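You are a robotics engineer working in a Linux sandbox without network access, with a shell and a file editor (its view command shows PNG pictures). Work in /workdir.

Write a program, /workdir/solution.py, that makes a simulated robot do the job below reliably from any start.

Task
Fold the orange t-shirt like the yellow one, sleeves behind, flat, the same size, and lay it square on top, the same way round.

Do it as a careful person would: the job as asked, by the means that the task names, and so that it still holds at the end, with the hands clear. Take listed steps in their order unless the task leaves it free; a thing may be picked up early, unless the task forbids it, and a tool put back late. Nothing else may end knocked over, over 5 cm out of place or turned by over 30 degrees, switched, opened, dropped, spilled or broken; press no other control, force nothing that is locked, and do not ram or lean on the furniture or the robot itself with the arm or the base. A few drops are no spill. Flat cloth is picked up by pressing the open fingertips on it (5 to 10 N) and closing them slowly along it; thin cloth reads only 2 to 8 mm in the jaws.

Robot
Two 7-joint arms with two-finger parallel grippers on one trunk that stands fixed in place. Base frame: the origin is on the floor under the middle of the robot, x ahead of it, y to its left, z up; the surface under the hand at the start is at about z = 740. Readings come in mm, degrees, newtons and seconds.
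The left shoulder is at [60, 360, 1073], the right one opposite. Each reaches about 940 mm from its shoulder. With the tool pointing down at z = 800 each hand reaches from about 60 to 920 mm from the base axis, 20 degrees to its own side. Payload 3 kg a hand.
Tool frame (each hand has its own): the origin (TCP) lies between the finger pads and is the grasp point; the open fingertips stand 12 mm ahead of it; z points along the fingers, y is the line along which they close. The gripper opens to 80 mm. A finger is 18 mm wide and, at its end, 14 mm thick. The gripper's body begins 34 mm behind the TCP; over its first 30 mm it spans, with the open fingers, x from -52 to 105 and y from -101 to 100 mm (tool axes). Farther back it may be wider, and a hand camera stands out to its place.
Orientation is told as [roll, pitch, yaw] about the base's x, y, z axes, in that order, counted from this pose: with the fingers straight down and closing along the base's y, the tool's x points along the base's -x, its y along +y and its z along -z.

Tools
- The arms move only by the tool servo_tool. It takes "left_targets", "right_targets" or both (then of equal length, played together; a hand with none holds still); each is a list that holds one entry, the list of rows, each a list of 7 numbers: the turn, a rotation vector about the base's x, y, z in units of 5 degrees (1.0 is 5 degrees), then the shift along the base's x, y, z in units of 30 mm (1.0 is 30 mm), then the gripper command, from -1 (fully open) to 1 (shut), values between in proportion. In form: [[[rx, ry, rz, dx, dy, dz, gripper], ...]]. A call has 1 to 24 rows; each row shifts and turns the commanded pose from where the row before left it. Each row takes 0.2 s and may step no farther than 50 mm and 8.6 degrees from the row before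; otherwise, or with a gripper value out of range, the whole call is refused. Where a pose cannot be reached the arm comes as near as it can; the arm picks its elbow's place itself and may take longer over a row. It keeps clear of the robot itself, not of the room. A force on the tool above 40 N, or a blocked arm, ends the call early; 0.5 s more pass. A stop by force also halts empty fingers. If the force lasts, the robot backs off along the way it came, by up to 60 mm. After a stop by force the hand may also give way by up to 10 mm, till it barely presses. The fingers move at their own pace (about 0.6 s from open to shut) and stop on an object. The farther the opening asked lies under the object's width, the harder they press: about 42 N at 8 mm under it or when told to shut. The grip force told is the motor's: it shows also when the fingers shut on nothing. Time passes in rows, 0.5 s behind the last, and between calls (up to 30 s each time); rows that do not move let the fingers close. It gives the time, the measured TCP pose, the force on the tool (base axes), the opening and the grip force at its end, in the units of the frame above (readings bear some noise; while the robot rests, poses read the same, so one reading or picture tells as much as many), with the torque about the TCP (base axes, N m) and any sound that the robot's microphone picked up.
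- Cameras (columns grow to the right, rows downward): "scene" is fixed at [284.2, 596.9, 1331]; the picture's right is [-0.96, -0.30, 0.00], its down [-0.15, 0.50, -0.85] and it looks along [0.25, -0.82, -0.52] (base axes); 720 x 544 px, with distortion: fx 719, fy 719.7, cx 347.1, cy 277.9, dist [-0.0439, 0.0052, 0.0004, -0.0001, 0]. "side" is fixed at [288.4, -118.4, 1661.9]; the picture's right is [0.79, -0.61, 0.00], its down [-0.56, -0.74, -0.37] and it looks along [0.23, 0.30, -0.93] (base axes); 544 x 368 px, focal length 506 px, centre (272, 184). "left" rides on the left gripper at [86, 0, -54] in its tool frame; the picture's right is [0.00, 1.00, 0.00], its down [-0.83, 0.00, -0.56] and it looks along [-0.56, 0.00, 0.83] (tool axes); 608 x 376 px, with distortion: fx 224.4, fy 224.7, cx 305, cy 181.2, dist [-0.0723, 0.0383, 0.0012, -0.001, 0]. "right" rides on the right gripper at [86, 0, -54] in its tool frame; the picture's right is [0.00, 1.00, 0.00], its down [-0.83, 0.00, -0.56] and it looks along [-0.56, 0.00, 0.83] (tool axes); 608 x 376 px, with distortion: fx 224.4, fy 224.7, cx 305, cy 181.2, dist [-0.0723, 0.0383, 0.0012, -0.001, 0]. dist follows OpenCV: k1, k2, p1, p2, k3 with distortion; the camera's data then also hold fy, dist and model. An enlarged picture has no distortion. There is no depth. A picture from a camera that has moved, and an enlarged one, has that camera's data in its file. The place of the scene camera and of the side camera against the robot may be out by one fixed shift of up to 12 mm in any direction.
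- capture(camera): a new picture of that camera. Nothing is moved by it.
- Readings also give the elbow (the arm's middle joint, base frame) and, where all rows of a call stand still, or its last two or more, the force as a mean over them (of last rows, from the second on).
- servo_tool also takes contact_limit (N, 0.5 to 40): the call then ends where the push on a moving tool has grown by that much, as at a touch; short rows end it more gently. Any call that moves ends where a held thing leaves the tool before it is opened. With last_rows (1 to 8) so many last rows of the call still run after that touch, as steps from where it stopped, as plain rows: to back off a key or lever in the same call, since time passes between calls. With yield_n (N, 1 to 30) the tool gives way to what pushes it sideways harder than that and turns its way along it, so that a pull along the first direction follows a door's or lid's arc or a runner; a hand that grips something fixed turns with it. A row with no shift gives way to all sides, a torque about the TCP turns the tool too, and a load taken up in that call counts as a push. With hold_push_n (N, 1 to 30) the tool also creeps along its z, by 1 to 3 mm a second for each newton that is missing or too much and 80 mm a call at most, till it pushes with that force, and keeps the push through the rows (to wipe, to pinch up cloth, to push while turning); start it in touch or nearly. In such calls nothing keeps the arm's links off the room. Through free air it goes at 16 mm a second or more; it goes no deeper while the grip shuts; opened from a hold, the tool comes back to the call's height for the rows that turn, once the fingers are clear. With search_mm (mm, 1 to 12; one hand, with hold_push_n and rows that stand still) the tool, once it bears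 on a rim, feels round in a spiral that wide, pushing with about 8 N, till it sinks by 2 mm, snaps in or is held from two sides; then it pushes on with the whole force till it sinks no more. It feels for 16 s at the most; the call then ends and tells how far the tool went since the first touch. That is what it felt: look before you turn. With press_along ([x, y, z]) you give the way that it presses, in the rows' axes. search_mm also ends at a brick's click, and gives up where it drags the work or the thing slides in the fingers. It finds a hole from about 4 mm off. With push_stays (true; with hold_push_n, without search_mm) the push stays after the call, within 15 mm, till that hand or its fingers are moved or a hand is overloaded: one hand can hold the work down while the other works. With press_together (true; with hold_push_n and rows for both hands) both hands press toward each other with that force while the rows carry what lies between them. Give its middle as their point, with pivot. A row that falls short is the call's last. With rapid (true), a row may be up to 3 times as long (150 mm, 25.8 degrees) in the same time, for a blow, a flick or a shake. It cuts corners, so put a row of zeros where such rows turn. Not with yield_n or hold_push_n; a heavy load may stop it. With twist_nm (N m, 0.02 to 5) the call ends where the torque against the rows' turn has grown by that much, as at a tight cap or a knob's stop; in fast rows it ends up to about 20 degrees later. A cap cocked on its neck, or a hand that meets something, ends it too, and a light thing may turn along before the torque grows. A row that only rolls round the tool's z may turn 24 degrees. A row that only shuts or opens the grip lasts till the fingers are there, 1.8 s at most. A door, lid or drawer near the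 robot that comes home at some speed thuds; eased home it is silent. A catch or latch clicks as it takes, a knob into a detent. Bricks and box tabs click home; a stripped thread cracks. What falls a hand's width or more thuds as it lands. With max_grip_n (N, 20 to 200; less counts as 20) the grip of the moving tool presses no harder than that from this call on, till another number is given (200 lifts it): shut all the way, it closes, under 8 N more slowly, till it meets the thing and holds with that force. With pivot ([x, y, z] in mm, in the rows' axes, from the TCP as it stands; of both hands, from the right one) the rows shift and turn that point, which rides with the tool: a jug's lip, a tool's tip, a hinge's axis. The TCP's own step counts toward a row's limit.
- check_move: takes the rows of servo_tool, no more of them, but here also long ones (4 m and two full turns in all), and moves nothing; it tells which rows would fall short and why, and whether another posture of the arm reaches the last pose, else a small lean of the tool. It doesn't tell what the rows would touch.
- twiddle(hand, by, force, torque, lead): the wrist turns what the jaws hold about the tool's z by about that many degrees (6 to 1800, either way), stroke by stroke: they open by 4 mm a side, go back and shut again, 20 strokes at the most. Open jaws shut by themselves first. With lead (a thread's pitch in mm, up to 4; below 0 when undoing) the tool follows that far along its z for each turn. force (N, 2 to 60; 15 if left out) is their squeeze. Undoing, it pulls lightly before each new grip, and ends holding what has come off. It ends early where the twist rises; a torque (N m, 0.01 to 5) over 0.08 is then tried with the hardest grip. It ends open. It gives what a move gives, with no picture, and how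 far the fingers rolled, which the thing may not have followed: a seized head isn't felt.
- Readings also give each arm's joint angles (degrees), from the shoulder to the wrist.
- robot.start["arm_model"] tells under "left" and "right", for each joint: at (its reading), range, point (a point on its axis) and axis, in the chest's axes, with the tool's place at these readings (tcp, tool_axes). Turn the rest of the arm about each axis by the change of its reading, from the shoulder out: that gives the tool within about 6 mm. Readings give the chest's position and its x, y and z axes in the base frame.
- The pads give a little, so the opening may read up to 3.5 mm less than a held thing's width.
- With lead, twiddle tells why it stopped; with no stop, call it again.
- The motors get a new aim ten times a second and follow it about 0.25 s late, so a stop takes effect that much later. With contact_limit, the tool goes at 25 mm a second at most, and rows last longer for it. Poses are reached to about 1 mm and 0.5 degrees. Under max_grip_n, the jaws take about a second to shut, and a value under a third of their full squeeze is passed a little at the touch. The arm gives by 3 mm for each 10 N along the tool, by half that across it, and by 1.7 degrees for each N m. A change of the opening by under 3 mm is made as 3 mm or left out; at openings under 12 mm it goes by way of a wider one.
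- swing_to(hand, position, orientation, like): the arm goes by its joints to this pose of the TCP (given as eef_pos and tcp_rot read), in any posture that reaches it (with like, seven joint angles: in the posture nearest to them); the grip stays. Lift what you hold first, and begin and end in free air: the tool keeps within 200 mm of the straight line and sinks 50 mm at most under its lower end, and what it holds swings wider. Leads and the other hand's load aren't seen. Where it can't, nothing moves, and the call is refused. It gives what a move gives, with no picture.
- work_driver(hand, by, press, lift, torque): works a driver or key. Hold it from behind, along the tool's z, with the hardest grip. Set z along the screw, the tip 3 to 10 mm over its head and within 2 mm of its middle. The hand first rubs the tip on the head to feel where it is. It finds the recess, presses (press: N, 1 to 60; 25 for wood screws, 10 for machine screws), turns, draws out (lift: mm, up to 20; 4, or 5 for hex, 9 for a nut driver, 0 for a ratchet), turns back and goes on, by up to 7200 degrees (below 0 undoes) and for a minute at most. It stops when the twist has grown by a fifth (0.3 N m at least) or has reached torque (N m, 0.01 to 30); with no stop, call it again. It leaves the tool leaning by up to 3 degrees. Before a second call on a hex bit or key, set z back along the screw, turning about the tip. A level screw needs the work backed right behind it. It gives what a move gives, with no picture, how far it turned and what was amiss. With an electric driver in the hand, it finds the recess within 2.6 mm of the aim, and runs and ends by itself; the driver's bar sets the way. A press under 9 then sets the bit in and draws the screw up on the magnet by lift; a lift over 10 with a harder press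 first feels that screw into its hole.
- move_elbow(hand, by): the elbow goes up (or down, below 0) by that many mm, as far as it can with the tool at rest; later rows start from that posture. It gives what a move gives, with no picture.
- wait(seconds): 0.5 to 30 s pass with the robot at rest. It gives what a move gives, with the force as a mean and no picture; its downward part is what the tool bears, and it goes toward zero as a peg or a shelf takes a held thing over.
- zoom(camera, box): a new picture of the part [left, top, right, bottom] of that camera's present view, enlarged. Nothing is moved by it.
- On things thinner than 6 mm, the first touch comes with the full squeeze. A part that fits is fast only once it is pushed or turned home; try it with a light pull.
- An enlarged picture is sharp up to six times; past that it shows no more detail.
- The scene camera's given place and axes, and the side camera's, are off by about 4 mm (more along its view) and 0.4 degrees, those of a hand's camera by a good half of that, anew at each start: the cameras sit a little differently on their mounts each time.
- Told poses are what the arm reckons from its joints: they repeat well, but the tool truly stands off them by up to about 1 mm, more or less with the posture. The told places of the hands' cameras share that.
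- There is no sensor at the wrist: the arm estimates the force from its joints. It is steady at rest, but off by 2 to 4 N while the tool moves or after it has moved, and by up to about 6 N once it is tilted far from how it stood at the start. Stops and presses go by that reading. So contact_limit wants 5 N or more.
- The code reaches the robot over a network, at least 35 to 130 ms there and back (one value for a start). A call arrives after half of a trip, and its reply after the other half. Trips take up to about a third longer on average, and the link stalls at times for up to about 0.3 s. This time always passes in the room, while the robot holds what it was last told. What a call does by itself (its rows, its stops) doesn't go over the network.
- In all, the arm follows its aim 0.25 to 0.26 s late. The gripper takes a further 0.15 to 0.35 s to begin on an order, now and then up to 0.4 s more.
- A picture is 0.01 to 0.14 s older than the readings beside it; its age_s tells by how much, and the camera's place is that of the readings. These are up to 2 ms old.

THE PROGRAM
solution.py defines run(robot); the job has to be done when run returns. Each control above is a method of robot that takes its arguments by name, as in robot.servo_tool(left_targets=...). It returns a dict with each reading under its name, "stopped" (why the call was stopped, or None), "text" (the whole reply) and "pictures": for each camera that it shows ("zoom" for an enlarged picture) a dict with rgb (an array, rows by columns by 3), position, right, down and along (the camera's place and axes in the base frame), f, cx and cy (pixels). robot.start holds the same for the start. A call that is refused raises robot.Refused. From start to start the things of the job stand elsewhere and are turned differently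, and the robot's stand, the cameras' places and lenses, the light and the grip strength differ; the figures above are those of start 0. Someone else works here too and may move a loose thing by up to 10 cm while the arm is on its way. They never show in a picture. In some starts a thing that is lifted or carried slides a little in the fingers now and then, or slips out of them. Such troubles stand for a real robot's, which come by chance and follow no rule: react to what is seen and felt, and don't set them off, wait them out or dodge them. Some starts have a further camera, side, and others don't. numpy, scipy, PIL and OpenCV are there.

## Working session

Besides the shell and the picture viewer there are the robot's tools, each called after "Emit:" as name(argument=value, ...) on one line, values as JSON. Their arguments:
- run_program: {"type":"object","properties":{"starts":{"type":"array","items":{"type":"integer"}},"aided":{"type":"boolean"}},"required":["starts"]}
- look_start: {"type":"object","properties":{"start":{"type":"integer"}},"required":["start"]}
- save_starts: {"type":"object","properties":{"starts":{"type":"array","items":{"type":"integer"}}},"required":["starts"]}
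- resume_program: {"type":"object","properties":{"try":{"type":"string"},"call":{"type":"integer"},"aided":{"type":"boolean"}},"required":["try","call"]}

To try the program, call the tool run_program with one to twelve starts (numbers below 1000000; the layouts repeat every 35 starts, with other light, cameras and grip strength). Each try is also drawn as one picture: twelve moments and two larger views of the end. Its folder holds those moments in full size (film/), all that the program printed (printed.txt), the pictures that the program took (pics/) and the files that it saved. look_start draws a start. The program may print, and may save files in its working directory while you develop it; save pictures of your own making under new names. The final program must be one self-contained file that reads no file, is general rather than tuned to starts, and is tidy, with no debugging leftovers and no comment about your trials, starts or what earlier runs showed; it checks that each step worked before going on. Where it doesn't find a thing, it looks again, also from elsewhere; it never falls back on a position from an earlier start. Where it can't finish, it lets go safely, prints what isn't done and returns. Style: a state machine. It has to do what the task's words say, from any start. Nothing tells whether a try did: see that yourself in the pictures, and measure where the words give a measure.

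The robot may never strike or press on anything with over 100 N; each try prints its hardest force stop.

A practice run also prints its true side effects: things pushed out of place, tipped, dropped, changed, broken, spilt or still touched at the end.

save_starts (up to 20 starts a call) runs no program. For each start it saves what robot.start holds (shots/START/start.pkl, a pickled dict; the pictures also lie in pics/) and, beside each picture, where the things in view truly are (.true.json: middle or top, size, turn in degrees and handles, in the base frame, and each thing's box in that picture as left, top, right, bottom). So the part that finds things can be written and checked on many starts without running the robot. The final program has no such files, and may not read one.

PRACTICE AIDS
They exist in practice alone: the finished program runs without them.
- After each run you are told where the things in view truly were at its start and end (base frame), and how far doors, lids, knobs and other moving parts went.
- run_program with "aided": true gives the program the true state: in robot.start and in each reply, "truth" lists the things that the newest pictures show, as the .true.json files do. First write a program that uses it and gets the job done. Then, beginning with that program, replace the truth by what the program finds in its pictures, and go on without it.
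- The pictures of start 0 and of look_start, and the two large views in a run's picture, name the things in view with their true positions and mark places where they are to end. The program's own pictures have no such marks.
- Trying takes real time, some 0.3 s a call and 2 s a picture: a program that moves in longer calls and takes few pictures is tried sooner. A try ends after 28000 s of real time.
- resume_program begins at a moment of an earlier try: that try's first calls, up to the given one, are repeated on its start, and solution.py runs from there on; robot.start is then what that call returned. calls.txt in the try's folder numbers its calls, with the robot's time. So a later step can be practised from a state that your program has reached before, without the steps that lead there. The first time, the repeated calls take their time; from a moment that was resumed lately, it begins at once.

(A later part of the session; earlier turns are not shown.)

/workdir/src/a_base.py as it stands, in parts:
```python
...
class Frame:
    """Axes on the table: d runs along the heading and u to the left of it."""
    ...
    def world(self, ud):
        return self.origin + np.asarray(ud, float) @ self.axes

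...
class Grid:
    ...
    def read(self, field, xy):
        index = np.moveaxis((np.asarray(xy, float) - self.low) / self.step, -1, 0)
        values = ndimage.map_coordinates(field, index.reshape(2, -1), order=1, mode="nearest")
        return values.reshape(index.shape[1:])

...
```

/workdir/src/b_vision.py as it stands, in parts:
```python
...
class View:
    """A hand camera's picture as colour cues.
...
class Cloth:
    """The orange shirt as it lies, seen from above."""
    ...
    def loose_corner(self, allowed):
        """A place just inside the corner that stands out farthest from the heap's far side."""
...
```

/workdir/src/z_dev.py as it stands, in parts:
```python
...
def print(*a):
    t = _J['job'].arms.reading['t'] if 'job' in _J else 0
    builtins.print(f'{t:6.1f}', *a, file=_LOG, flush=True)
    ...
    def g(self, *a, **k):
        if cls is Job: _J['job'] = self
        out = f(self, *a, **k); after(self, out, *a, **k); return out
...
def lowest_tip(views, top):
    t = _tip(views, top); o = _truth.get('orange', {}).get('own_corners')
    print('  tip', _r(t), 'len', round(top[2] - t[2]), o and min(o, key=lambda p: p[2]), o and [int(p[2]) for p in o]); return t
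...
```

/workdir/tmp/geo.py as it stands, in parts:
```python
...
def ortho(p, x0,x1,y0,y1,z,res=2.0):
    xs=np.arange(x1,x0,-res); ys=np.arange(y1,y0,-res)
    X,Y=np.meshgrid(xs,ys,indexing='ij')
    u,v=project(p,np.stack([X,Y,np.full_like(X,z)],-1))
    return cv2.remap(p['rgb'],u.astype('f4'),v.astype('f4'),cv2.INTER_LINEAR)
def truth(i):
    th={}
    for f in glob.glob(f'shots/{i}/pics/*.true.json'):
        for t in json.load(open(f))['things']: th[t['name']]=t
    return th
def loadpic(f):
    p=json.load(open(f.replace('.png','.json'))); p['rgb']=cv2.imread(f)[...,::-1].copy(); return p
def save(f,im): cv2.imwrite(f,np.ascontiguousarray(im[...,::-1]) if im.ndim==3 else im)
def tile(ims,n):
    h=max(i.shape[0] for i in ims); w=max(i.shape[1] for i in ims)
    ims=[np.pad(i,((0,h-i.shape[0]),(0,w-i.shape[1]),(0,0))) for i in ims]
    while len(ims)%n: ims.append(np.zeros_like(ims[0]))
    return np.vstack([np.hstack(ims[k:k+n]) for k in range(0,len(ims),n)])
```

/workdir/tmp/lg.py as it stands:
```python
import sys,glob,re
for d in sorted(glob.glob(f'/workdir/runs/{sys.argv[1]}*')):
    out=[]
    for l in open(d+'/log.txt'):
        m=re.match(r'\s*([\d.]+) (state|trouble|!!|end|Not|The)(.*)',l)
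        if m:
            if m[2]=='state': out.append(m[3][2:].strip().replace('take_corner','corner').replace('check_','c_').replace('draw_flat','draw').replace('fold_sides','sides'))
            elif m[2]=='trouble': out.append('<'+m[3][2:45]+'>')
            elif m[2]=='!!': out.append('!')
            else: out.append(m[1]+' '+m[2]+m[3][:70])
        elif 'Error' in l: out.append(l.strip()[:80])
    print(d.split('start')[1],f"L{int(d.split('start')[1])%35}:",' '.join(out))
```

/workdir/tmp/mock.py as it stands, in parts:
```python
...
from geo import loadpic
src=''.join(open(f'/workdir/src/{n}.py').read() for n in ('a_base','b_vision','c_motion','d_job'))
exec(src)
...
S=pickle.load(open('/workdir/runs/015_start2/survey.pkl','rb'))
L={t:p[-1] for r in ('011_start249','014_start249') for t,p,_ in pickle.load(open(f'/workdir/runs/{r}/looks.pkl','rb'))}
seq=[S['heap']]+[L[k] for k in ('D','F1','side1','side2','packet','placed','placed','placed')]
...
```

Emit:
run_program(starts=[455,457,460,463,464,468,469,475,478,481,482,483], aided=true)

```text
start 455: the program ran to its end; ended at 302 s after 187 calls; force stops 1, the hardest at 41 N; side effects: child tee is still touched; picture: runs/017_start455/film.png
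truly, at the start (base frame, mm): orange t-shirt middle [540.0, 55.0, 768.0], its own corners (two of the hem, then the upper outer ends) [[545.0, 98.0, 742.0], [528.0, 29.0, 741.0], [608.0, 72.0, 751.0], [575.0, 125.0, 741.0]], the middle of its top edge [578.0, 108.0, 754.0], 19% lying open; folded yellow t-shirt middle [542.0, 304.0, 771.0], turned -78.0 degrees; folded green t-shirt middle [555.0, 305.0, 750.0], turned -81.0 degrees
truly, at the end (base frame, mm): orange t-shirt middle [562.0, -19.0, 1141.0], its own corners (two of the hem, then the upper outer ends) [[621.0, -15.0, 1059.0], [543.0, -81.0, 908.0], [596.0, 23.0, 952.0], [544.0, -3.0, 1414.0]], the middle of its top edge [502.0, 8.0, 1193.0], 10% lying open; folded yellow t-shirt middle [521.0, 310.0, 771.0], turned -75.0 degrees; folded green t-shirt middle [542.0, 317.0, 750.0], turned -82.0 degrees

start 457: the program ran to its end; ended at 301 s after 165 calls; force stops 5, the hardest at 40 N; side effects: none; picture: runs/017_start457/film.png
truly, at the start (base frame, mm): orange t-shirt middle [580.0, -239.0, 768.0], its own corners (two of the hem, then the upper outer ends) [[594.0, -198.0, 742.0], [563.0, -261.0, 741.0], [649.0, -236.0, 751.0], [629.0, -177.0, 741.0]], the middle of its top edge [628.0, -195.0, 754.0], 19% lying open; folded yellow t-shirt middle [566.0, 64.0, 771.0], turned -100.0 degrees; folded green t-shirt middle [575.0, 50.0, 750.0], turned -103.0 degrees
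truly, at the end (base frame, mm): orange t-shirt middle [558.0, -244.0, 754.0], its own corners (two of the hem, then the upper outer ends) [[646.0, -184.0, 748.0], [651.0, -250.0, 756.0], [570.0, -225.0, 749.0], [570.0, -217.0, 751.0]], the middle of its top edge [643.0, -231.0, 773.0], 25% lying open

start 460: the program ran to its end; ended at 301 s after 180 calls; force stops 3, the hardest at 40 N; side effects: child tee is still touched; picture: runs/017_start460/film.png
truly, at the start (base frame, mm): orange t-shirt middle [394.0, 129.0, 768.0], its own corners (two of the hem, then the upper outer ends) [[395.0, 172.0, 742.0], [385.0, 103.0, 741.0], [460.0, 153.0, 751.0], [422.0, 203.0, 741.0]], the middle of its top edge [427.0, 186.0, 754.0], 19% lying open; folded yellow t-shirt middle [467.0, 397.0, 771.0], turned -90.0 degrees; folded green t-shirt middle [478.0, 389.0, 750.0], turned -92.0 degrees
truly, at the end (base frame, mm): orange t-shirt middle [546.0, 1.0, 1112.0], its own corners (two of the hem, then the upper outer ends) [[551.0, 40.0, 1086.0], [552.0, 28.0, 1391.0], [566.0, 60.0, 1053.0], [458.0, 32.0, 894.0]], the middle of its top edge [623.0, -41.0, 968.0], 14% lying open; folded yellow t-shirt middle [467.0, 397.0, 771.0], turned -90.0 degrees; folded green t-shirt middle [478.0, 389.0, 750.0], turned -92.0 degrees

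start 463: the program ran to its end; ended at 207 s after 113 calls; force stops 1, the hardest at 40 N; side effects: none; picture: runs/017_start463/film.png
truly, at the start (base frame, mm): orange t-shirt middle [485.0, 56.0, 768.0], its own corners (two of the hem, then the upper outer ends) [[480.0, 99.0, 742.0], [480.0, 28.0, 741.0], [547.0, 88.0, 751.0], [503.0, 133.0, 741.0]], the middle of its top edge [510.0, 116.0, 754.0], 20% lying open; folded yellow t-shirt middle [429.0, 457.0, 771.0], turned -89.0 degrees; folded green t-shirt middle [440.0, 449.0, 750.0], turned -91.0 degrees; washing basket middle [895.0, -5.0, 780.0], turned -90.0 degrees
truly, at the end (base frame, mm): orange t-shirt middle [428.0, 461.0, 795.0], its own corners (two of the hem, then the upper outer ends) [[523.0, 492.0, 795.0], [504.0, 427.0, 790.0], [472.0, 506.0, 796.0], [456.0, 454.0, 791.0]], the middle of its top edge [530.0, 474.0, 794.0], 26% lying open; folded yellow t-shirt middle [429.0, 457.0, 771.0], turned -89.0 degrees; folded green t-shirt middle [440.0, 449.0, 750.0], turned -91.0 degrees

start 464: the program ran to its end; ended at 303 s after 177 calls; force stops 0; side effects: child tee is still touched; picture: runs/017_start464/film.png
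truly, at the start (base frame, mm): orange t-shirt middle [369.0, 9.0, 768.0], its own corners (two of the hem, then the upper outer ends) [[375.0, 52.0, 742.0], [356.0, -16.0, 741.0], [437.0, 24.0, 751.0], [406.0, 79.0, 741.0]], the middle of its top edge [408.0, 61.0, 754.0], 19% lying open; folded yellow t-shirt middle [457.0, 344.0, 771.0], turned -63.0 degrees; folded green t-shirt middle [469.0, 339.0, 750.0], turned -66.0 degrees
truly, at the end (base frame, mm): orange t-shirt middle [554.0, -25.0, 1130.0], its own corners (two of the hem, then the upper outer ends) [[539.0, 28.0, 1136.0], [557.0, 16.0, 1382.0], [608.0, -60.0, 1065.0], [564.0, -108.0, 913.0]], the middle of its top edge [548.0, 43.0, 974.0], 13% lying open

start 468: the program ran to its end; ended at 304 s after 194 calls; force stops 0; side effects: child tee is still touched; picture: runs/017_start468/film.png
truly, at the start (base frame, mm): orange t-shirt middle [434.0, 33.0, 768.0], its own corners (two of the hem, then the upper outer ends) [[452.0, 72.0, 742.0], [415.0, 12.0, 741.0], [503.0, 29.0, 751.0], [489.0, 90.0, 741.0]], the middle of its top edge [486.0, 72.0, 754.0], 19% lying open; folded yellow t-shirt middle [380.0, 409.0, 771.0], turned -76.0 degrees; folded green t-shirt middle [393.0, 410.0, 750.0], turned -78.0 degrees; washing basket middle [895.0, -55.0, 780.0], turned -90.0 degrees
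truly, at the end (base frame, mm): orange t-shirt middle [434.0, 1.0, 749.0], its own corners (two of the hem, then the upper outer ends) [[651.0, 56.0, 759.0], [646.0, -34.0, 759.0], [330.0, 41.0, 748.0], [342.0, -39.0, 776.0]], the middle of its top edge [257.0, -15.0, 742.0], 46% lying open; folded yellow t-shirt middle [380.0, 409.0, 771.0], turned -76.0 degrees; folded green t-shirt middle [393.0, 410.0, 750.0], turned -78.0 degrees

start 469: the program ran to its end; ended at 202 s after 103 calls; force stops 0; side effects: none; picture: runs/017_start469/film.png
truly, at the start (base frame, mm): orange t-shirt middle [516.0, 67.0, 768.0], its own corners (two of the hem, then the upper outer ends) [[536.0, 106.0, 742.0], [497.0, 47.0, 741.0], [586.0, 61.0, 751.0], [573.0, 122.0, 741.0]], the middle of its top edge [570.0, 105.0, 754.0], 19% lying open; folded yellow t-shirt middle [560.0, 478.0, 771.0], turned -81.0 degrees; folded green t-shirt middle [573.0, 478.0, 750.0], turned -83.0 degrees
truly, at the end (base frame, mm): orange t-shirt middle [528.0, 481.0, 810.0], its own corners (two of the hem, then the upper outer ends) [[541.0, 526.0, 784.0], [561.0, 467.0, 783.0], [574.0, 524.0, 810.0], [525.0, 530.0, 814.0]], the middle of its top edge [579.0, 463.0, 783.0], 17% lying open; folded yellow t-shirt middle [560.0, 478.0, 771.0], turned -81.0 degrees; folded green t-shirt middle [573.0, 478.0, 750.0], turned -83.0 degrees

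start 475: the program ran to its end; ended at 308 s after 184 calls; force stops 0; side effects: child tee is still touched; picture: runs/017_start475/film.png
truly, at the start (base frame, mm): orange t-shirt middle [641.0, 45.0, 768.0], its own corners (two of the hem, then the upper outer ends) [[639.0, 88.0, 742.0], [634.0, 18.0, 741.0], [705.0, 73.0, 751.0], [664.0, 120.0, 741.0]], the middle of its top edge [670.0, 104.0, 754.0], 20% lying open; folded yellow t-shirt middle [650.0, 381.0, 771.0], turned -106.0 degrees; folded green t-shirt middle [657.0, 371.0, 750.0], turned -108.0 degrees
truly, at the end (base frame, mm): orange t-shirt middle [552.0, -8.0, 1124.0], its own corners (two of the hem, then the upper outer ends) [[549.0, 19.0, 1388.0], [535.0, 42.0, 1131.0], [553.0, -27.0, 902.0], [506.0, 33.0, 1062.0]], the middle of its top edge [585.0, -21.0, 967.0], 8% lying open; folded yellow t-shirt middle [650.0, 381.0, 771.0], turned -106.0 degrees; folded green t-shirt middle [657.0, 371.0, 750.0], turned -108.0 degrees

start 478: the program ran to its end; ended at 302 s after 181 calls; force stops 0; side effects: none; picture: runs/017_start478/film.png
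truly, at the start (base frame, mm): orange t-shirt middle [611.0, 26.0, 768.0], its own corners (two of the hem, then the upper outer ends) [[649.0, 45.0, 742.0], [583.0, 22.0, 741.0], [662.0, -21.0, 751.0], [689.0, 35.0, 741.0]], the middle of its top edge [676.0, 23.0, 754.0], 20% lying open; folded yellow t-shirt middle [819.0, 236.0, 771.0], turned -126.0 degrees; folded green t-shirt middle [829.0, 226.0, 750.0], turned -128.0 degrees; washing basket middle [877.0, -389.0, 780.0], turned -135.0 degrees
truly, at the end (base frame, mm): orange t-shirt middle [612.0, -33.0, 747.0], its own corners (two of the hem, then the upper outer ends) [[512.0, 27.0, 753.0], [728.0, 186.0, 785.0], [431.0, 98.0, 750.0], [644.0, -284.0, 762.0]], the middle of its top edge [496.0, -152.0, 742.0], 63% lying open; folded yellow t-shirt middle [819.0, 236.0, 771.0], turned -126.0 degrees; folded green t-shirt middle [829.0, 226.0, 750.0], turned -128.0 degrees

start 481: the program ran to its end; ended at 178 s after 125 calls; force stops 0; side effects: none; picture: runs/017_start481/film.png
truly, at the start (base frame, mm): orange t-shirt middle [681.0, -41.0, 768.0], its own corners (two of the hem, then the upper outer ends) [[679.0, 2.0, 742.0], [674.0, -68.0, 741.0], [745.0, -13.0, 751.0], [704.0, 34.0, 741.0]], the middle of its top edge [710.0, 18.0, 754.0], 19% lying open; folded yellow t-shirt middle [735.0, 319.0, 771.0], turned -107.0 degrees
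truly, at the end (base frame, mm): orange t-shirt middle [666.0, -4.0, 742.0], its own corners (two of the hem, then the upper outer ends) [[896.0, 158.0, 744.0], [881.0, -153.0, 752.0], [590.0, -204.0, 758.0], [560.0, 235.0, 747.0]], the middle of its top edge [498.0, -6.0, 699.0], 91% lying open

start 482: the program ran to its end; ended at 301 s after 186 calls; force stops 0; side effects: child tee is still touched; picture: runs/017_start482/film.png
truly, at the start (base frame, mm): orange t-shirt middle [470.0, -13.0, 768.0], its own corners (two of the hem, then the upper outer ends) [[472.0, 30.0, 742.0], [461.0, -39.0, 741.0], [536.0, 10.0, 751.0], [499.0, 61.0, 741.0]], the middle of its top edge [504.0, 43.0, 754.0], 19% lying open; folded yellow t-shirt middle [497.0, 427.0, 771.0], turned -59.0 degrees; folded green t-shirt middle [509.0, 423.0, 750.0], turned -61.0 degrees
truly, at the end (base frame, mm): orange t-shirt middle [509.0, 24.0, 745.0], its own corners (two of the hem, then the upper outer ends) [[663.0, 147.0, 744.0], [754.0, -91.0, 747.0], [430.0, -226.0, 742.0], [379.0, 225.0, 743.0]], the middle of its top edge [340.0, 17.0, 742.0], 84% lying open; folded yellow t-shirt middle [497.0, 427.0, 771.0], turned -59.0 degrees; folded green t-shirt middle [509.0, 423.0, 750.0], turned -61.0 degrees

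start 483: the program ran to its end; ended at 209 s after 147 calls; force stops 0; side effects: none; picture: runs/017_start483/film.png
truly, at the start (base frame, mm): orange t-shirt middle [659.0, -3.0, 768.0], its own corners (two of the hem, then the upper outer ends) [[655.0, 40.0, 742.0], [652.0, -31.0, 741.0], [721.0, 27.0, 751.0], [679.0, 73.0, 741.0]], the middle of its top edge [685.0, 56.0, 754.0], 19% lying open; folded yellow t-shirt middle [725.0, 339.0, 771.0], turned -58.0 degrees; folded green t-shirt middle [737.0, 334.0, 750.0], turned -61.0 degrees
truly, at the end (base frame, mm): orange t-shirt middle [673.0, 6.0, 743.0], its own corners (two of the hem, then the upper outer ends) [[904.0, 160.0, 742.0], [881.0, -155.0, 752.0], [601.0, -146.0, 754.0], [579.0, 250.0, 745.0]], the middle of its top edge [499.0, 13.0, 707.0], 90% lying open
```

```bash
cd /workdir && python tmp/lg.py 017
```

```text
455 L0: begin pick_up corner lay_out draw pick_up corner change_hands corner lay_out draw ! <stopped in row 4 (left hand): the force on > draw <there is no cloth in the fingers> draw c_flat draw c_flat draw pick_up corner change_hands corner if o.get('t', 0) > _CAP: raise TimeoutError('cap') TimeoutError: cap 297.2 end real 2075
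457 L2: begin pick_up corner lay_out draw c_flat sides ! <stopped in row 3 (left hand): the force on > sides ! <stopped in row 3 (left hand): the force on > sides ! <stopped in row 3 (left hand): the force on > sides ! <stopped in row 3 (left hand): the force on > sides ! <stopped in row 4 (left hand): the force on > pick_up corner lay_out draw c_flat sides turn_over carry if o.get('t', 0) > _CAP: raise TimeoutError('cap') TimeoutError: cap 298.6 end real 1768
460 L5: begin pick_up corner lay_out draw pick_up corner change_hands corner lay_out draw c_flat draw c_flat draw ! <stopped in row 1 (left hand): the force on > draw ! <stopped in row 1 (left hand): the force on > draw ! <stopped in row 1 (right hand): the force on> pick_up corner if o.get('t', 0) > _CAP: raise TimeoutError('cap') TimeoutError: cap 296.3 end real 1979
463 L8: begin pick_up corner lay_out draw c_flat sides turn_over ! <stopped in row 19 (right hand): the force o> turn_over carry c_pile 207.3 The orange t-shirt lies folded on the pile. 207.3 end real 1563
464 L9: begin pick_up corner lay_out draw pick_up corner change_hands corner lay_out draw c_flat draw pick_up corner change_hands corner lay_out ! <stopped in row 12 (right hand): the held th> pick_up corner change_hands corner if o.get('t', 0) > _CAP: raise TimeoutError('cap') TimeoutError: cap 299.5 end real 2382
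468 L13: begin pick_up corner lay_out draw c_flat sides <there is no cloth in the fingers> sides turn_over ! ! ! ! ! ! ! ! ! ! ! ! ! <a place is out of reach> turn_over ! ! ! ! ! ! ! ! ! ! ! ! ! <a place is out of reach> turn_over ! ! ! ! ! ! ! ! ! ! ! ! ! <a place is out of reach> turn_over ! ! ! ! ! ! ! ! ! ! ! ! ! <a place is out of reach> turn_over ! ! ! ! ! ! ! ! ! ! ! ! ! <a place is out of reach> pick_up if o.get('t', 0) > _CAP: raise TimeoutError('cap') TimeoutError: cap 298.1 end real 1778
469 L14: begin pick_up corner lay_out draw c_flat sides turn_over carry c_pile 202.3 The orange t-shirt lies folded on the pile. 202.3 end real 1671
475 L20: begin pick_up corner lay_out draw pick_up corner change_hands corner lay_out draw c_flat draw c_flat draw c_flat draw <there is no room for the hand> draw <there is no room for the hand> pick_up corner change_hands corner if o.get('t', 0) > _CAP: raise TimeoutError('cap') TimeoutError: cap 299.6 end real 2187
478 L23: begin pick_up corner lay_out draw c_flat draw c_flat draw c_flat draw c_flat draw c_flat pick_up corner change_hands corner lay_out draw if o.get('t', 0) > _CAP: raise TimeoutError('cap') TimeoutError: cap 299.0 end real 2182
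481 L26: begin pick_up corner lay_out draw c_flat draw <there is no room for the hand> draw <there is no room for the hand> draw <there is no room for the hand> draw <there is no room for the hand> pick_up <there is no room for the hand> pick_up <there is no room for the hand> pick_up <there is no room for the hand> pick_up <there is no room for the hand> 178.3 Not done: the orange t-shirt is not folded on the pile; pick_up failed 5  178.3 end real 820
482 L27: begin pick_up corner lay_out draw pick_up corner change_hands corner lay_out draw c_flat draw c_flat draw pick_up corner change_hands corner lay_out draw c_flat draw if o.get('t', 0) > _CAP: raise TimeoutError('cap') TimeoutError: cap 299.3 end real 2327
483 L28: begin pick_up corner lay_out draw c_flat draw c_flat draw <there is no room for the hand> draw <there is no room for the hand> draw <there is no room for the hand> pick_up <there is no cloth in the fingers> pick_up <there is no cloth in the fingers> pick_up <there is no room for the hand> pick_up <there is no room for the hand> 208.8 Not done: the orange t-shirt is not folded on the pile; pick_up failed 5  208.8 end real 1081
```

```bash
cd /workdir && python tmp/lk.py 017 draw_flat,check_flat 8 3.6 320 "0,4"
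```

```text
(no output)
```

View /workdir/tmp/a.png

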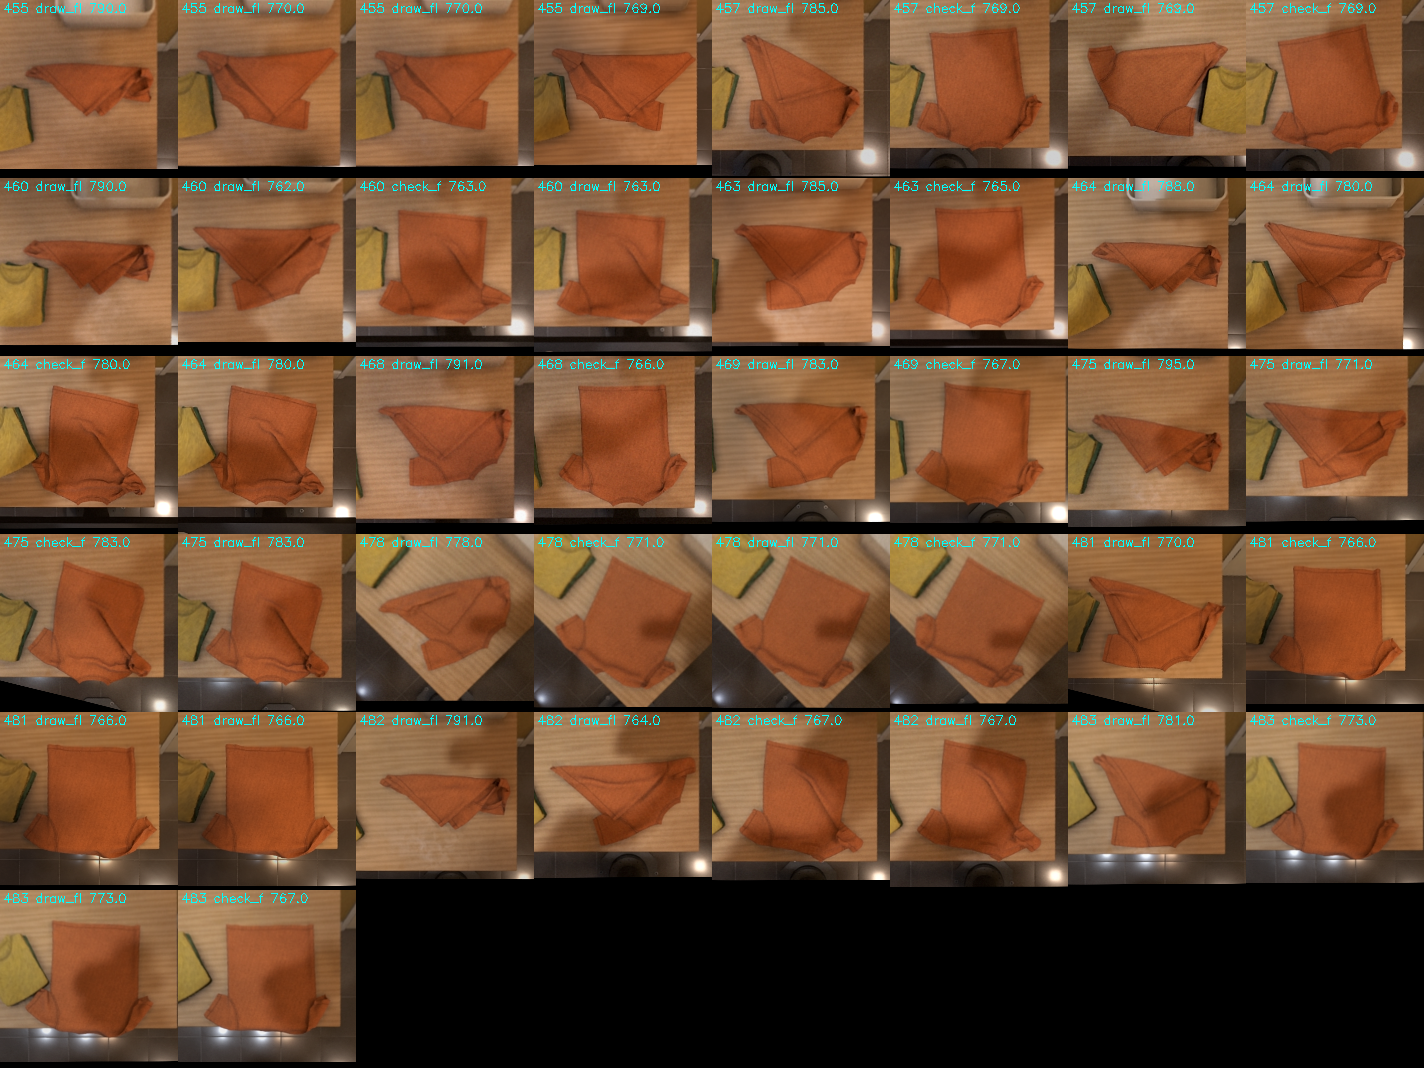

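```bash
cd /workdir && for s in 455 457 460 463 464 468 469 475 478 481 482 483; do grep -m1 "pinch call" runs/017_start$s/log.txt | tr '\n' ' '; grep -m1 " tip " runs/017_start$s/log.txt; done | cut -c1-170; grep -n "def \|rapid" tmp/x12.py | head -30; grep -n "rapid\|shake" tmp/lib2.py tmp/x11.py | head
```

```text
  24.6   pinch call 20 r[612, 81, 756] F8.9 w7.3   35.8   tip [586, -37, 947] len 444 [585.0, -28.0, 944.0] [944, 1110, 1385, 1160]
  22.8   pinch call 19 r[660, -228, 757] F6.6 w6.1   34.4   tip [569, -185, 952] len 438 [572.0, -194.0, 944.0] [944, 1104, 1385, 1154]
  30.2   pinch call 19 r[466, 165, 757] F9.1 w6.6   40.6   tip [577, -20, 952] len 438 [579.0, -26.0, 941.0] [941, 1099, 1384, 1156]
  25.2   pinch call 19 r[556, 101, 756] F2.5 w5.1   35.9   tip [581, -37, 947] len 444 [582.0, -35.0, 940.0] [940, 1097, 1384, 1164]
  21.8   pinch call 19 r[447, 30, 756] F6.5 w7.5   32.8   tip [580, -32, 956] len 435 [580.0, -38.0, 947.0] [947, 1105, 1387, 1171]
  26.7   pinch call 20 r[517, 35, 755] F10.0 w6.9   38.0   tip [550, 10, 940] len 450 [539.0, 24.0, 932.0] [932, 1092, 1385, 945]
  25.5   pinch call 20 r[596, 68, 756] F9.6 w6.4   37.0   tip [583, -28, 946] len 444 [586.0, -31.0, 940.0] [940, 1102, 1386, 1159]
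  24.1   pinch call 20 r[710, 83, 756] F8.3 w6.8   34.1   tip [683, -26, 952] len 438 [684.0, -27.0, 949.0] [949, 1111, 1386, 1171]
  26.7   pinch call 20 r[675, -22, 756] F7.4 w7.2   40.2   tip [592, -16, 941] len 450 [594.0, -11.0, 936.0] [936, 1099, 1386, 953]
  22.1   pinch call 20 r[753, -3, 755] F10.3 w6.5   34.6   tip [688, 0, 944] len 447 [684.0, 20.0, 937.0] [937, 1102, 1386, 957]
  22.4   pinch call 19 r[539, 20, 756] F7.7 w6.7   33.1   tip [594, -40, 955] len 435 [595.0, -35.0, 948.0] [948, 1105, 1383, 1161]
  22.9   pinch call 21 r[729, 38, 755] F8.5 w6.7   33.4   tip [697, -20, 952] len 438 [699.0, -23.0, 943.0] [943, 1103, 1386, 1166]
3:def run(robot):
9:    def W(q): return top+u*q[0]+d*q[1]
10:    def UD(p): return np.stack([(p[...,:2]-top)@u,(p[...,:2]-top)@d],-1)
12:    def RR(h,a,t=18): return rot(0,0,a-90*SIDE[h])*rot(0,-t,0)
14:    def pair(uu,dd,z,**kw): return {**{h:([*W(V(um+SIDE[h]*uu,dd)),z],RR(h,a)) for h in HANDS},**kw}
15:    def grab(uu,dd,w,top,F=9):
17:    def grip(w): return {h:(None,None,gcmd(w)) for h in HANDS}
19:    def on(s,z,uu=gu+2,t=30,**kw): return {**{h:([*(pc+pd*s+pu*SIDE[h]*uu),z],RR(h,ya,18 if h=='left' else t)) for h in HANDS},**kw}
20:    def arc(uu,g,e,step=40): return [pair(uu,g+(e-g)*(1-np.cos(np.radians(ph)))/2,765+.8*abs(g-e)/2*np.sin(np.radians(ph))+10*ph/180,step=step) for ph in (30,60,90,120,150,180)]
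```

```bash
cd /workdir && cat > tmp/hv.py <<'E'
import sys; sys.path.insert(0,'/workdir/tmp')
from geo import *
ims=[]; run=sys.argv[1]; ks=eval(sys.argv[3]) if len(sys.argv)>3 else (0,1,2)
for s in eval(sys.argv[2]):
    fs=[f for f in sorted(glob.glob(f'runs/{run}_start{s}/pics/*t.png')) if '000_' not in f]
    hv=[p for p in map(loadpic,fs) if -.3<p['along'][2]<0.1]
    for k in ks:
        im=hv[k]['rgb'][::-1,::-1][0:300,225:385]; im=np.uint8(np.clip(im*1.5,0,255)); im=cv2.resize(im,None,fx=1.0,fy=1.0); cv2.putText(im,f'{s} {k}',(3,12),0,.45,(255,255,255)); ims.append(im)
save('tmp/a.png',tile(ims,9))
E
python tmp/hv.py 017 455,460,464,475,482,463
```

```text
(no output)
```

View /workdir/tmp/a.png

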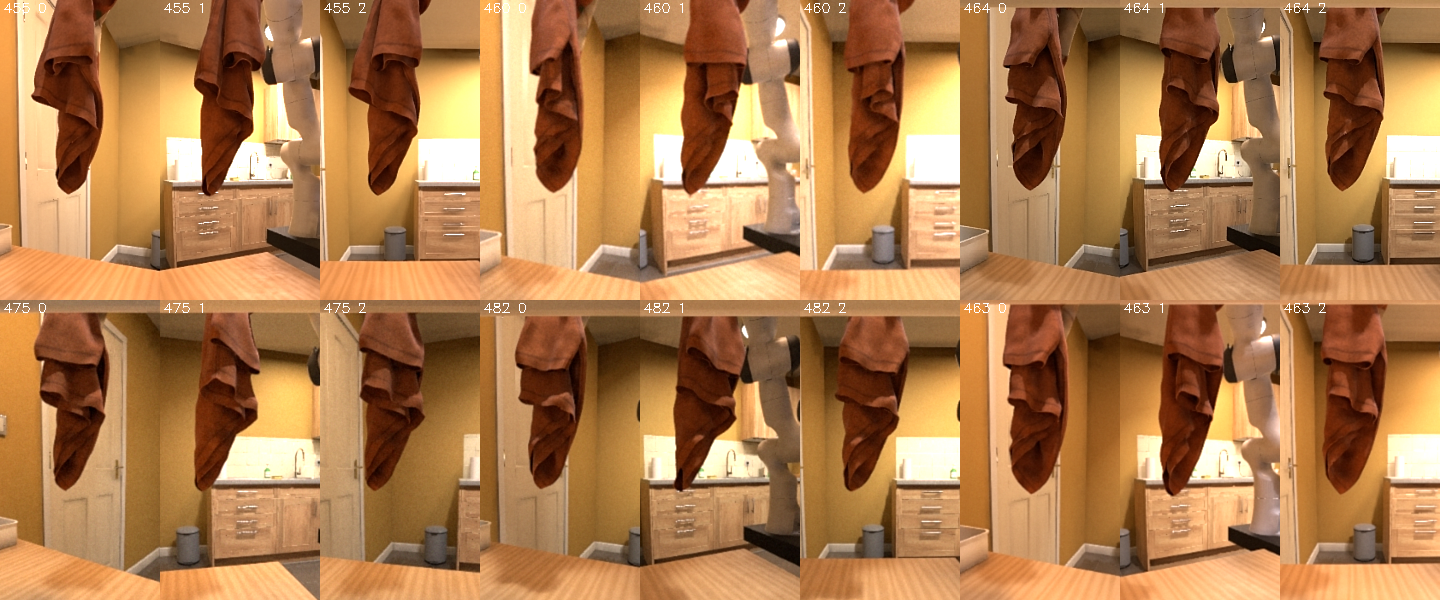

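```bash
cd /workdir && cat > tmp/hp.py <<'E'
import sys; sys.path.insert(0,'/workdir/tmp')
from geo import tile,save,glob,loadpic,pickle,project,ortho
exec(''.join(open(f'src/{n}.py').read() for n in ('a_base','b_vision')))
ims=[]
for d in sys.argv[1].split(','):
    d='runs/'+d; tag,p,T,c,_=pickle.load(open(d+'/looks.pkl','rb'))[0]
    cl=Cloth(View(p),c,748); place,hd=cl.loose_corner(lambda q:np.ones(len(q),bool))
    fs=[f for f in sorted(glob.glob(d+'/pics/*t.png')) if '000_' not in f]; hov=loadpic(fs[7])
    for q in (p,hov):
        R=90; res=.5; o=ortho(q,place[0]-R,place[0]+R,place[1]-R,place[1]+R,748,res); o=np.uint8(np.clip(o*(170/np.percentile(o[...,0],60)),0,255))
        px=lambda w:((place+R-np.asarray(w)[...,:2])/res)[...,::-1].astype('i4')
        f=Frame(place,hd)
        for s in (1,-1): cv2.polylines(o,[px(f.world([(s*25,9),(s*39,9),(s*39,-9),(s*25,-9)]))],True,(0,0,255))
        for k,w in enumerate(T['own_corners']): cv2.putText(o,str(k),tuple(px(w).tolist()),0,.5,(255,255,255)); cv2.circle(o,tuple(px(w).tolist()),2,(255,255,255),-1)
        ims.append(o)
save('tmp/a.png',tile(ims,4))
E
python tmp/hp.py 017_start455,017_start468,017_start464,017_start481
```

```text
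(no output)
```

View /workdir/tmp/a.png

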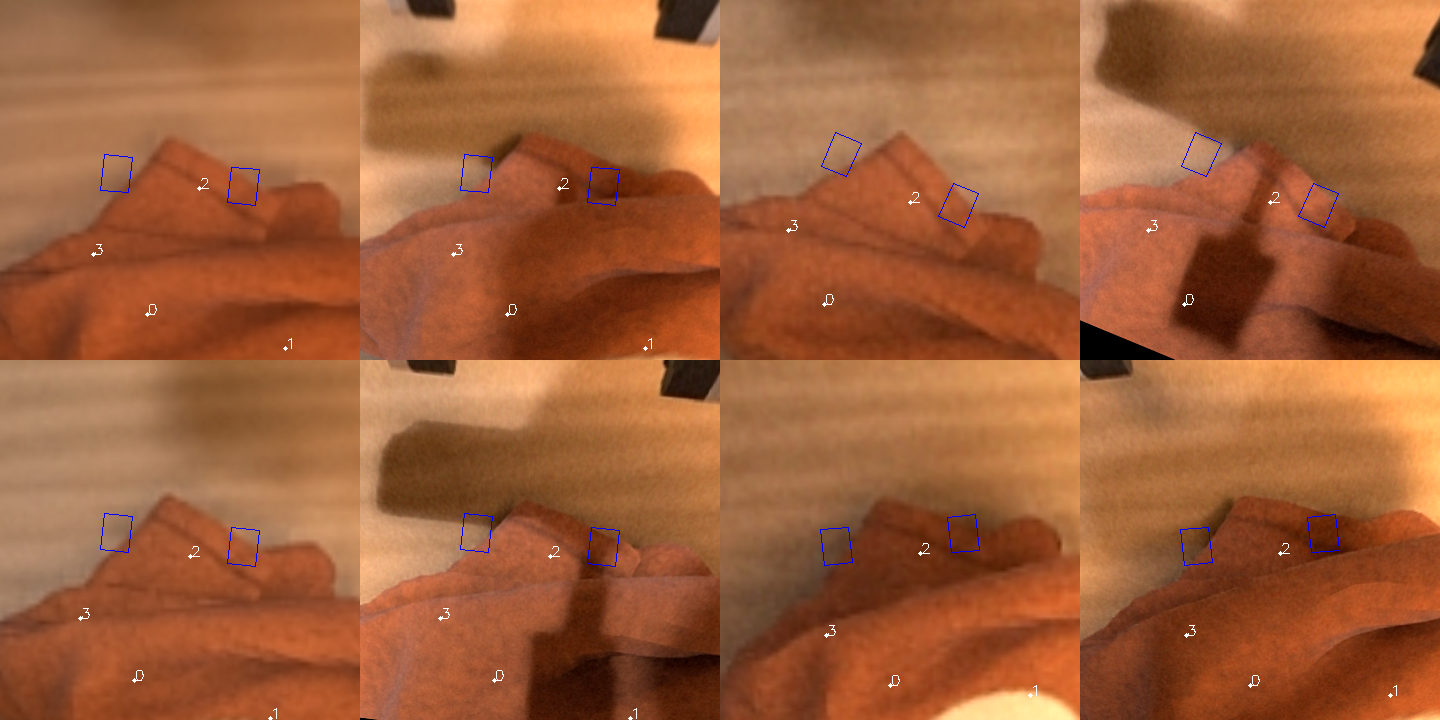

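```bash
cd /workdir && python tmp/lk.py 017 check_flat 6 2.5 290 "0,3" 455,460,464,475,482,478; for s in 455 460 464 475 482 478 481 457; do echo $s; grep "body" runs/017_start$s/log.txt | cut -c1-120 | head -4; done
```

```text
455
 203.3   body [293, -84] 18.0 [ 3.3  8.3 30. ] collar 36.2 plan [330, -30] 5.0
 213.8   body [294, -87] 18.5 [ 2.7  9.3 28.3] collar 36.0 plan [330, -30] 5.0
 240.8   body [289, -84] 14.8 [ 1.9  4.2 10.6] collar 71.9 plan [340, -30] 0.0
 248.4   body [288, -82] 14.4 [ 2.2  4.6 10.8] collar 73.4 plan [340, -30] 0.0
460
 159.7   body [199, 133] -4.8 [ 1.3  6.6 19.8] collar 36.8 plan [240, 80] 5.0
 169.5   body [199, 133] -4.9 [ 1.4  5.8 21.2] collar 36.8 plan [240, 80] 5.0
 193.4   body [242, 37] 9.2 [1.2 2.8 6.3] collar 14.9 plan [250, 90] 0.0
 201.6   body [241, 36] 9.1 [1.3 2.9 6.6] collar 15.1 plan [250, 90] 0.0
464
 149.3   body [210, 99] -12.2 [ 1.3  8.4 25.6] collar 29.3 plan [240, 30] 0.0
 157.6   body [210, 99] -12.4 [ 1.4  7.8 24.1] collar 29.5 plan [240, 30] 0.0
475
 160.4   body [425, 138] -17.6 [ 2.5 12.6 26. ] collar 32.4 plan [460, 60] -5.0
 167.9   body [425, 137] -17.7 [ 2.1 11.7 25.1] collar 34.0 plan [460, 60] -5.0
 194.4   body [413, 124] -15.8 [ 1.8  8.9 18.3] collar 31.5 plan [450, 60] -5.0
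 203.5   body [413, 125] -15.9 [ 1.8  9.6 19.1] collar 32.5 plan [450, 60] -5.0
482
 144.5   body [305, 89] -13.0 [ 3.2 16.4 30.8] collar 43.0 plan [340, 10] 0.0
 152.1   body [305, 87] -12.7 [ 3.2 15.7 31.1] collar 42.4 plan [340, 10] 0.0
 177.6   body [336, -56] 11.4 [ 2.1  5.1 11.6] collar 18.7 plan [340, 10] 0.0
 186.0   body [335, -55] 11.3 [ 2.   5.1 12. ] collar 18.8 plan [340, 10] 0.0
478
  87.3   body [376, 77] -24.7 [2.  3.9 6.8] collar 22.3 plan [400, 70] -25.0
  94.0   body [376, 79] -25.1 [2.4 4.4 7.9] collar 22.6 plan [400, 70] -25.0
 120.2   body [375, 111] -28.9 [1.4 2.4 6.7] collar 44.9 plan [410, 80] -25.0
 126.9   body [374, 110] -28.6 [1.4 2.4 4.7] collar 45.0 plan [410, 80] -25.0
481
  84.5   body [453, 7] -1.6 [ 2.1  4.7 11.7] collar 27.5 plan [480, 0] 0.0
  93.2   body [454, 6] -1.5 [ 2.6  4.5 10.9] collar 26.9 plan [480, 0] 0.0
 104.9   body [454, 6] -1.4 [ 2.7  4.6 11.5] collar 27.2 plan [480, 0] 0.0
 116.8   body [453, 6] -1.5 [ 2.6  4.8 11.1] collar 27.5 plan [480, 0] 0.0
457
  78.8   body [360, -258] 4.4 [3.1 5.2 6.9] collar 5.8 plan [380, -270] 5.0
 201.3   body [424, -227] 52.9 [ 32.  130.1 156.1] collar 268.2 plan [360, -258] 4.402895086990669
 230.0   body [361, -297] 12.0 [1.1 1.8 4.5] collar 3.2 plan [380, -290] 10.0
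```

View /workdir/tmp/a.png

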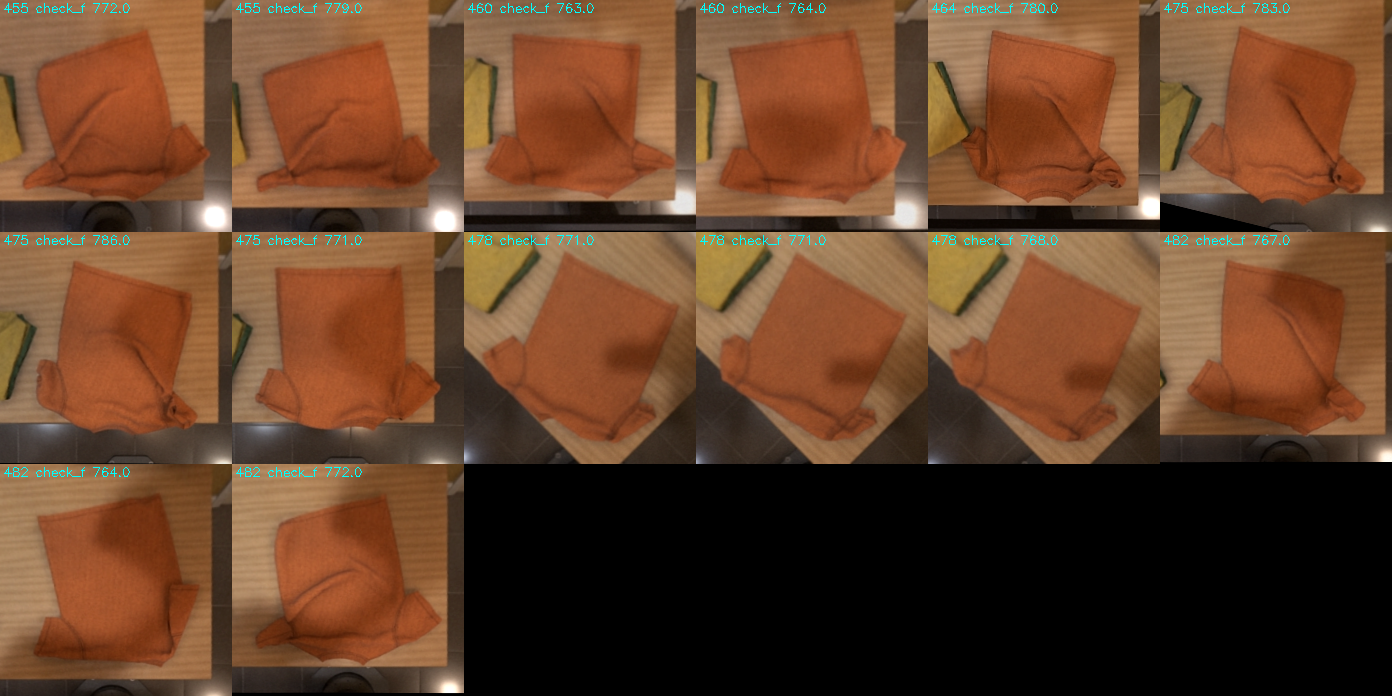

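```bash
cd /workdir && cat > tmp/dz.py <<'E'
import sys,re; sys.path.insert(0,'/workdir/tmp')
from geo import *
run=sys.argv[1]; ims=[]; res=float(sys.argv[3]) if len(sys.argv)>3 else 1.7
for s in eval(sys.argv[2]):
    d=f'runs/{run}_start{s}'; L=pickle.load(open(d+'/looks.pkl','rb')); lines=open(d+'/log.txt').read().split('\n')
    li=[i for i,l in enumerate(lines) if '  look ' in l]
    k=next((k for k in range(len(L)-1) if L[k][0]=='draw_flat' and L[k+1][0]=='check_flat'),None)
    if k is None: continue
    for j in (k,k+1):
        tag,p,T,c,_=L[j]; R=285; o=ortho(p,c[0]-R+40,c[0]+R-40,c[1]-R,c[1]+R,746,res); o=np.uint8(np.clip(o*(160/np.percentile(o[...,0],60)),0,255))
        if j==k:
            for l in lines[li[k]:li[k+1]]:
                if 'pinch call' in l:
                    for q in re.findall(r'[lr](\[[^\]]*\])',l): q=eval(q); cv2.circle(o,(int((c[1]+R-q[1])/res),int((c[0]+R-40-q[0])/res)),4,(0,0,255),-1)
        cv2.putText(o,f'{s} {T.get("top_z","")}',(3,12),0,.45,(0,255,255)); ims.append(o)
save('tmp/a.png',tile(ims,int(sys.argv[4]) if len(sys.argv)>4 else 4))
E
python tmp/dz.py 017 478,481,483,463,468,457
```

```text
(no output)
```

View /workdir/tmp/a.png

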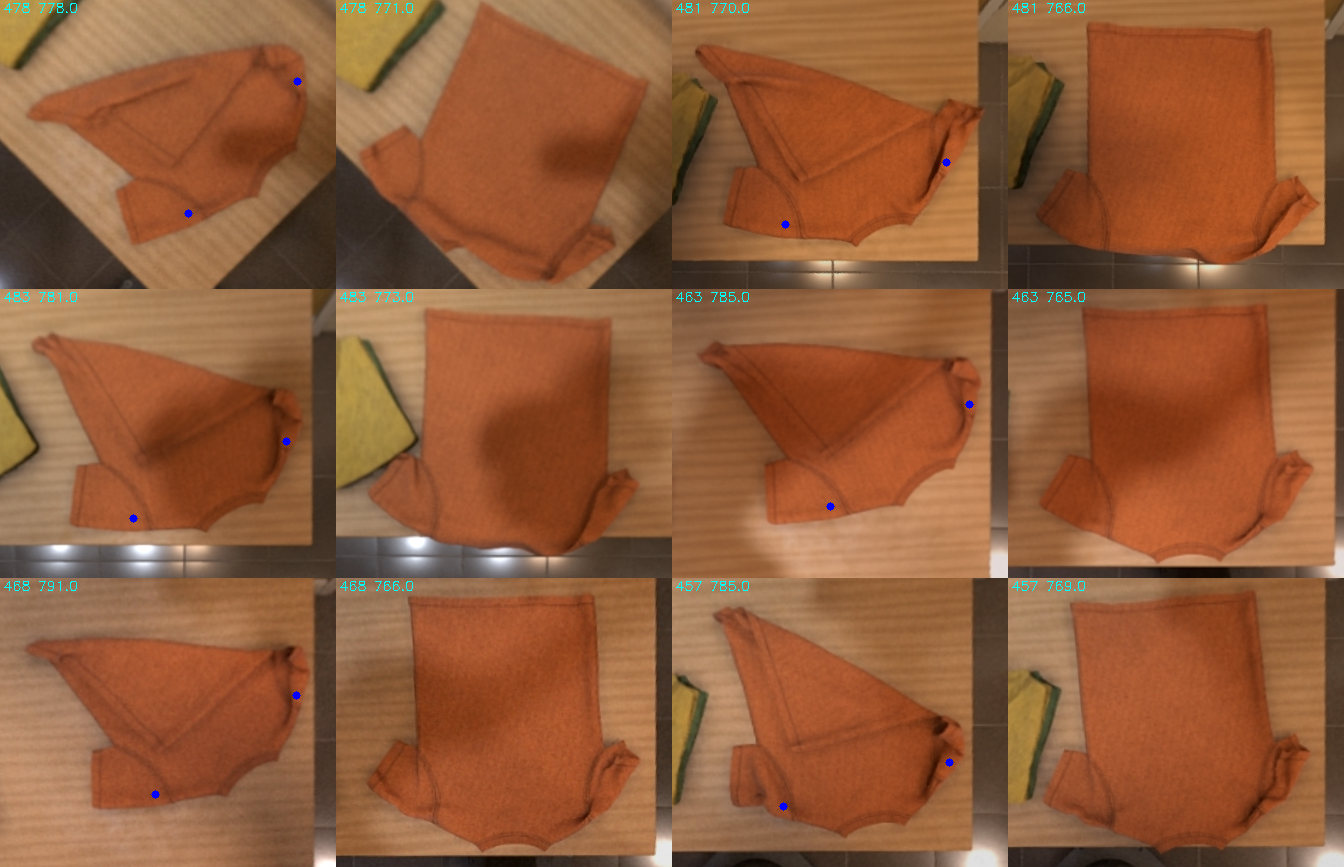

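```bash
cd /workdir && python - <<'E'
import sys; sys.path.insert(0,'tmp')
from geo import *
for i in range(35):
    t=truth(i); g=lambda k:next((v for n,v in t.items() if k in n),None)
    b,y,o=g('basket'),g('yellow'),g('orange')
    c=np.array(y['centre'][:2]); a=np.radians(y['yaw']+90); d=np.array([np.cos(a),np.sin(a)]); u=np.array([-d[1],d[0]])
    far=np.linalg.norm(c+d*115-u*72-np.array([60,-360]))
    print(i, 'near',b and int(b['centre'][0]-675),'right',b and int(b['centre'][1]-195),'pile',c.astype(int).tolist(),int(y['yaw']+90),'Rspan',int(far),end=' | ' if i%2==0 else '\n')
E
python tmp/lk.py 017 fold_sides,turn_over,carry,check_pile 8 3.0 260 "0,8" 457,463,468,469
```

```text
0 near None right None pile [542, 304] 12 Rspan 867 | 1 near None right None pile [506, 313] 1 Rspan 824
2 near None right None pile [566, 64] -10 Rspan 692 | 3 near None right None pile [627, 254] -20 Rspan 824
4 near None right None pile [559, 317] 8 Rspan 880 | 5 near None right None pile [467, 397] 0 Rspan 861
6 near None right None pile [413, 202] -5 Rspan 665 | 7 near None right None pile [591, 344] -7 Rspan 887
8 near None right None pile [429, 457] 1 Rspan 890 | 9 near 220 right -200 pile [457, 344] 27 Rspan 872
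10 near None right None pile [495, 309] -26 Rspan 750 | 11 near None right None pile [494, 291] 11 Rspan 822
12 near None right None pile [436, 252] -8 Rspan 711 | 13 near None right None pile [380, 409] 14 Rspan 854
14 near None right None pile [560, 478] 9 Rspan 1003 | 15 near None right None pile [579, 356] 3 Rspan 910
16 near None right None pile [462, 142] 22 Rspan 718 | 17 near None right None pile [529, 401] -24 Rspan 846
18 near None right None pile [587, 268] 11 Rspan 873 | 19 near None right None pile [483, 243] 8 Rspan 774
20 near None right None pile [650, 381] -16 Rspan 934 | 21 near None right None pile [405, 326] 28 Rspan 829
22 near 220 right -250 pile [429, 325] -14 Rspan 747 | 23 near 202 right -584 pile [819, 236] -36 Rspan 936
24 near None right None pile [402, 370] 8 Rspan 819 | 25 near None right None pile [543, 346] 22 Rspan 919
26 near None right None pile [735, 319] -17 Rspan 957 | 27 near None right None pile [497, 427] 31 Rspan 971
28 near None right None pile [725, 339] 32 Rspan 1062 | 29 near None right None pile [525, 438] -9 Rspan 907
30 near None right None pile [543, 230] 18 Rspan 829 | 31 near None right None pile [413, 328] -7 Rspan 757
32 near None right None pile [596, 259] 7 Rspan 865 | 33 near None right None pile [429, 294] 21 Rspan 804
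34 near None right None pile [484, 343] 8 Rspan 848 | 
```

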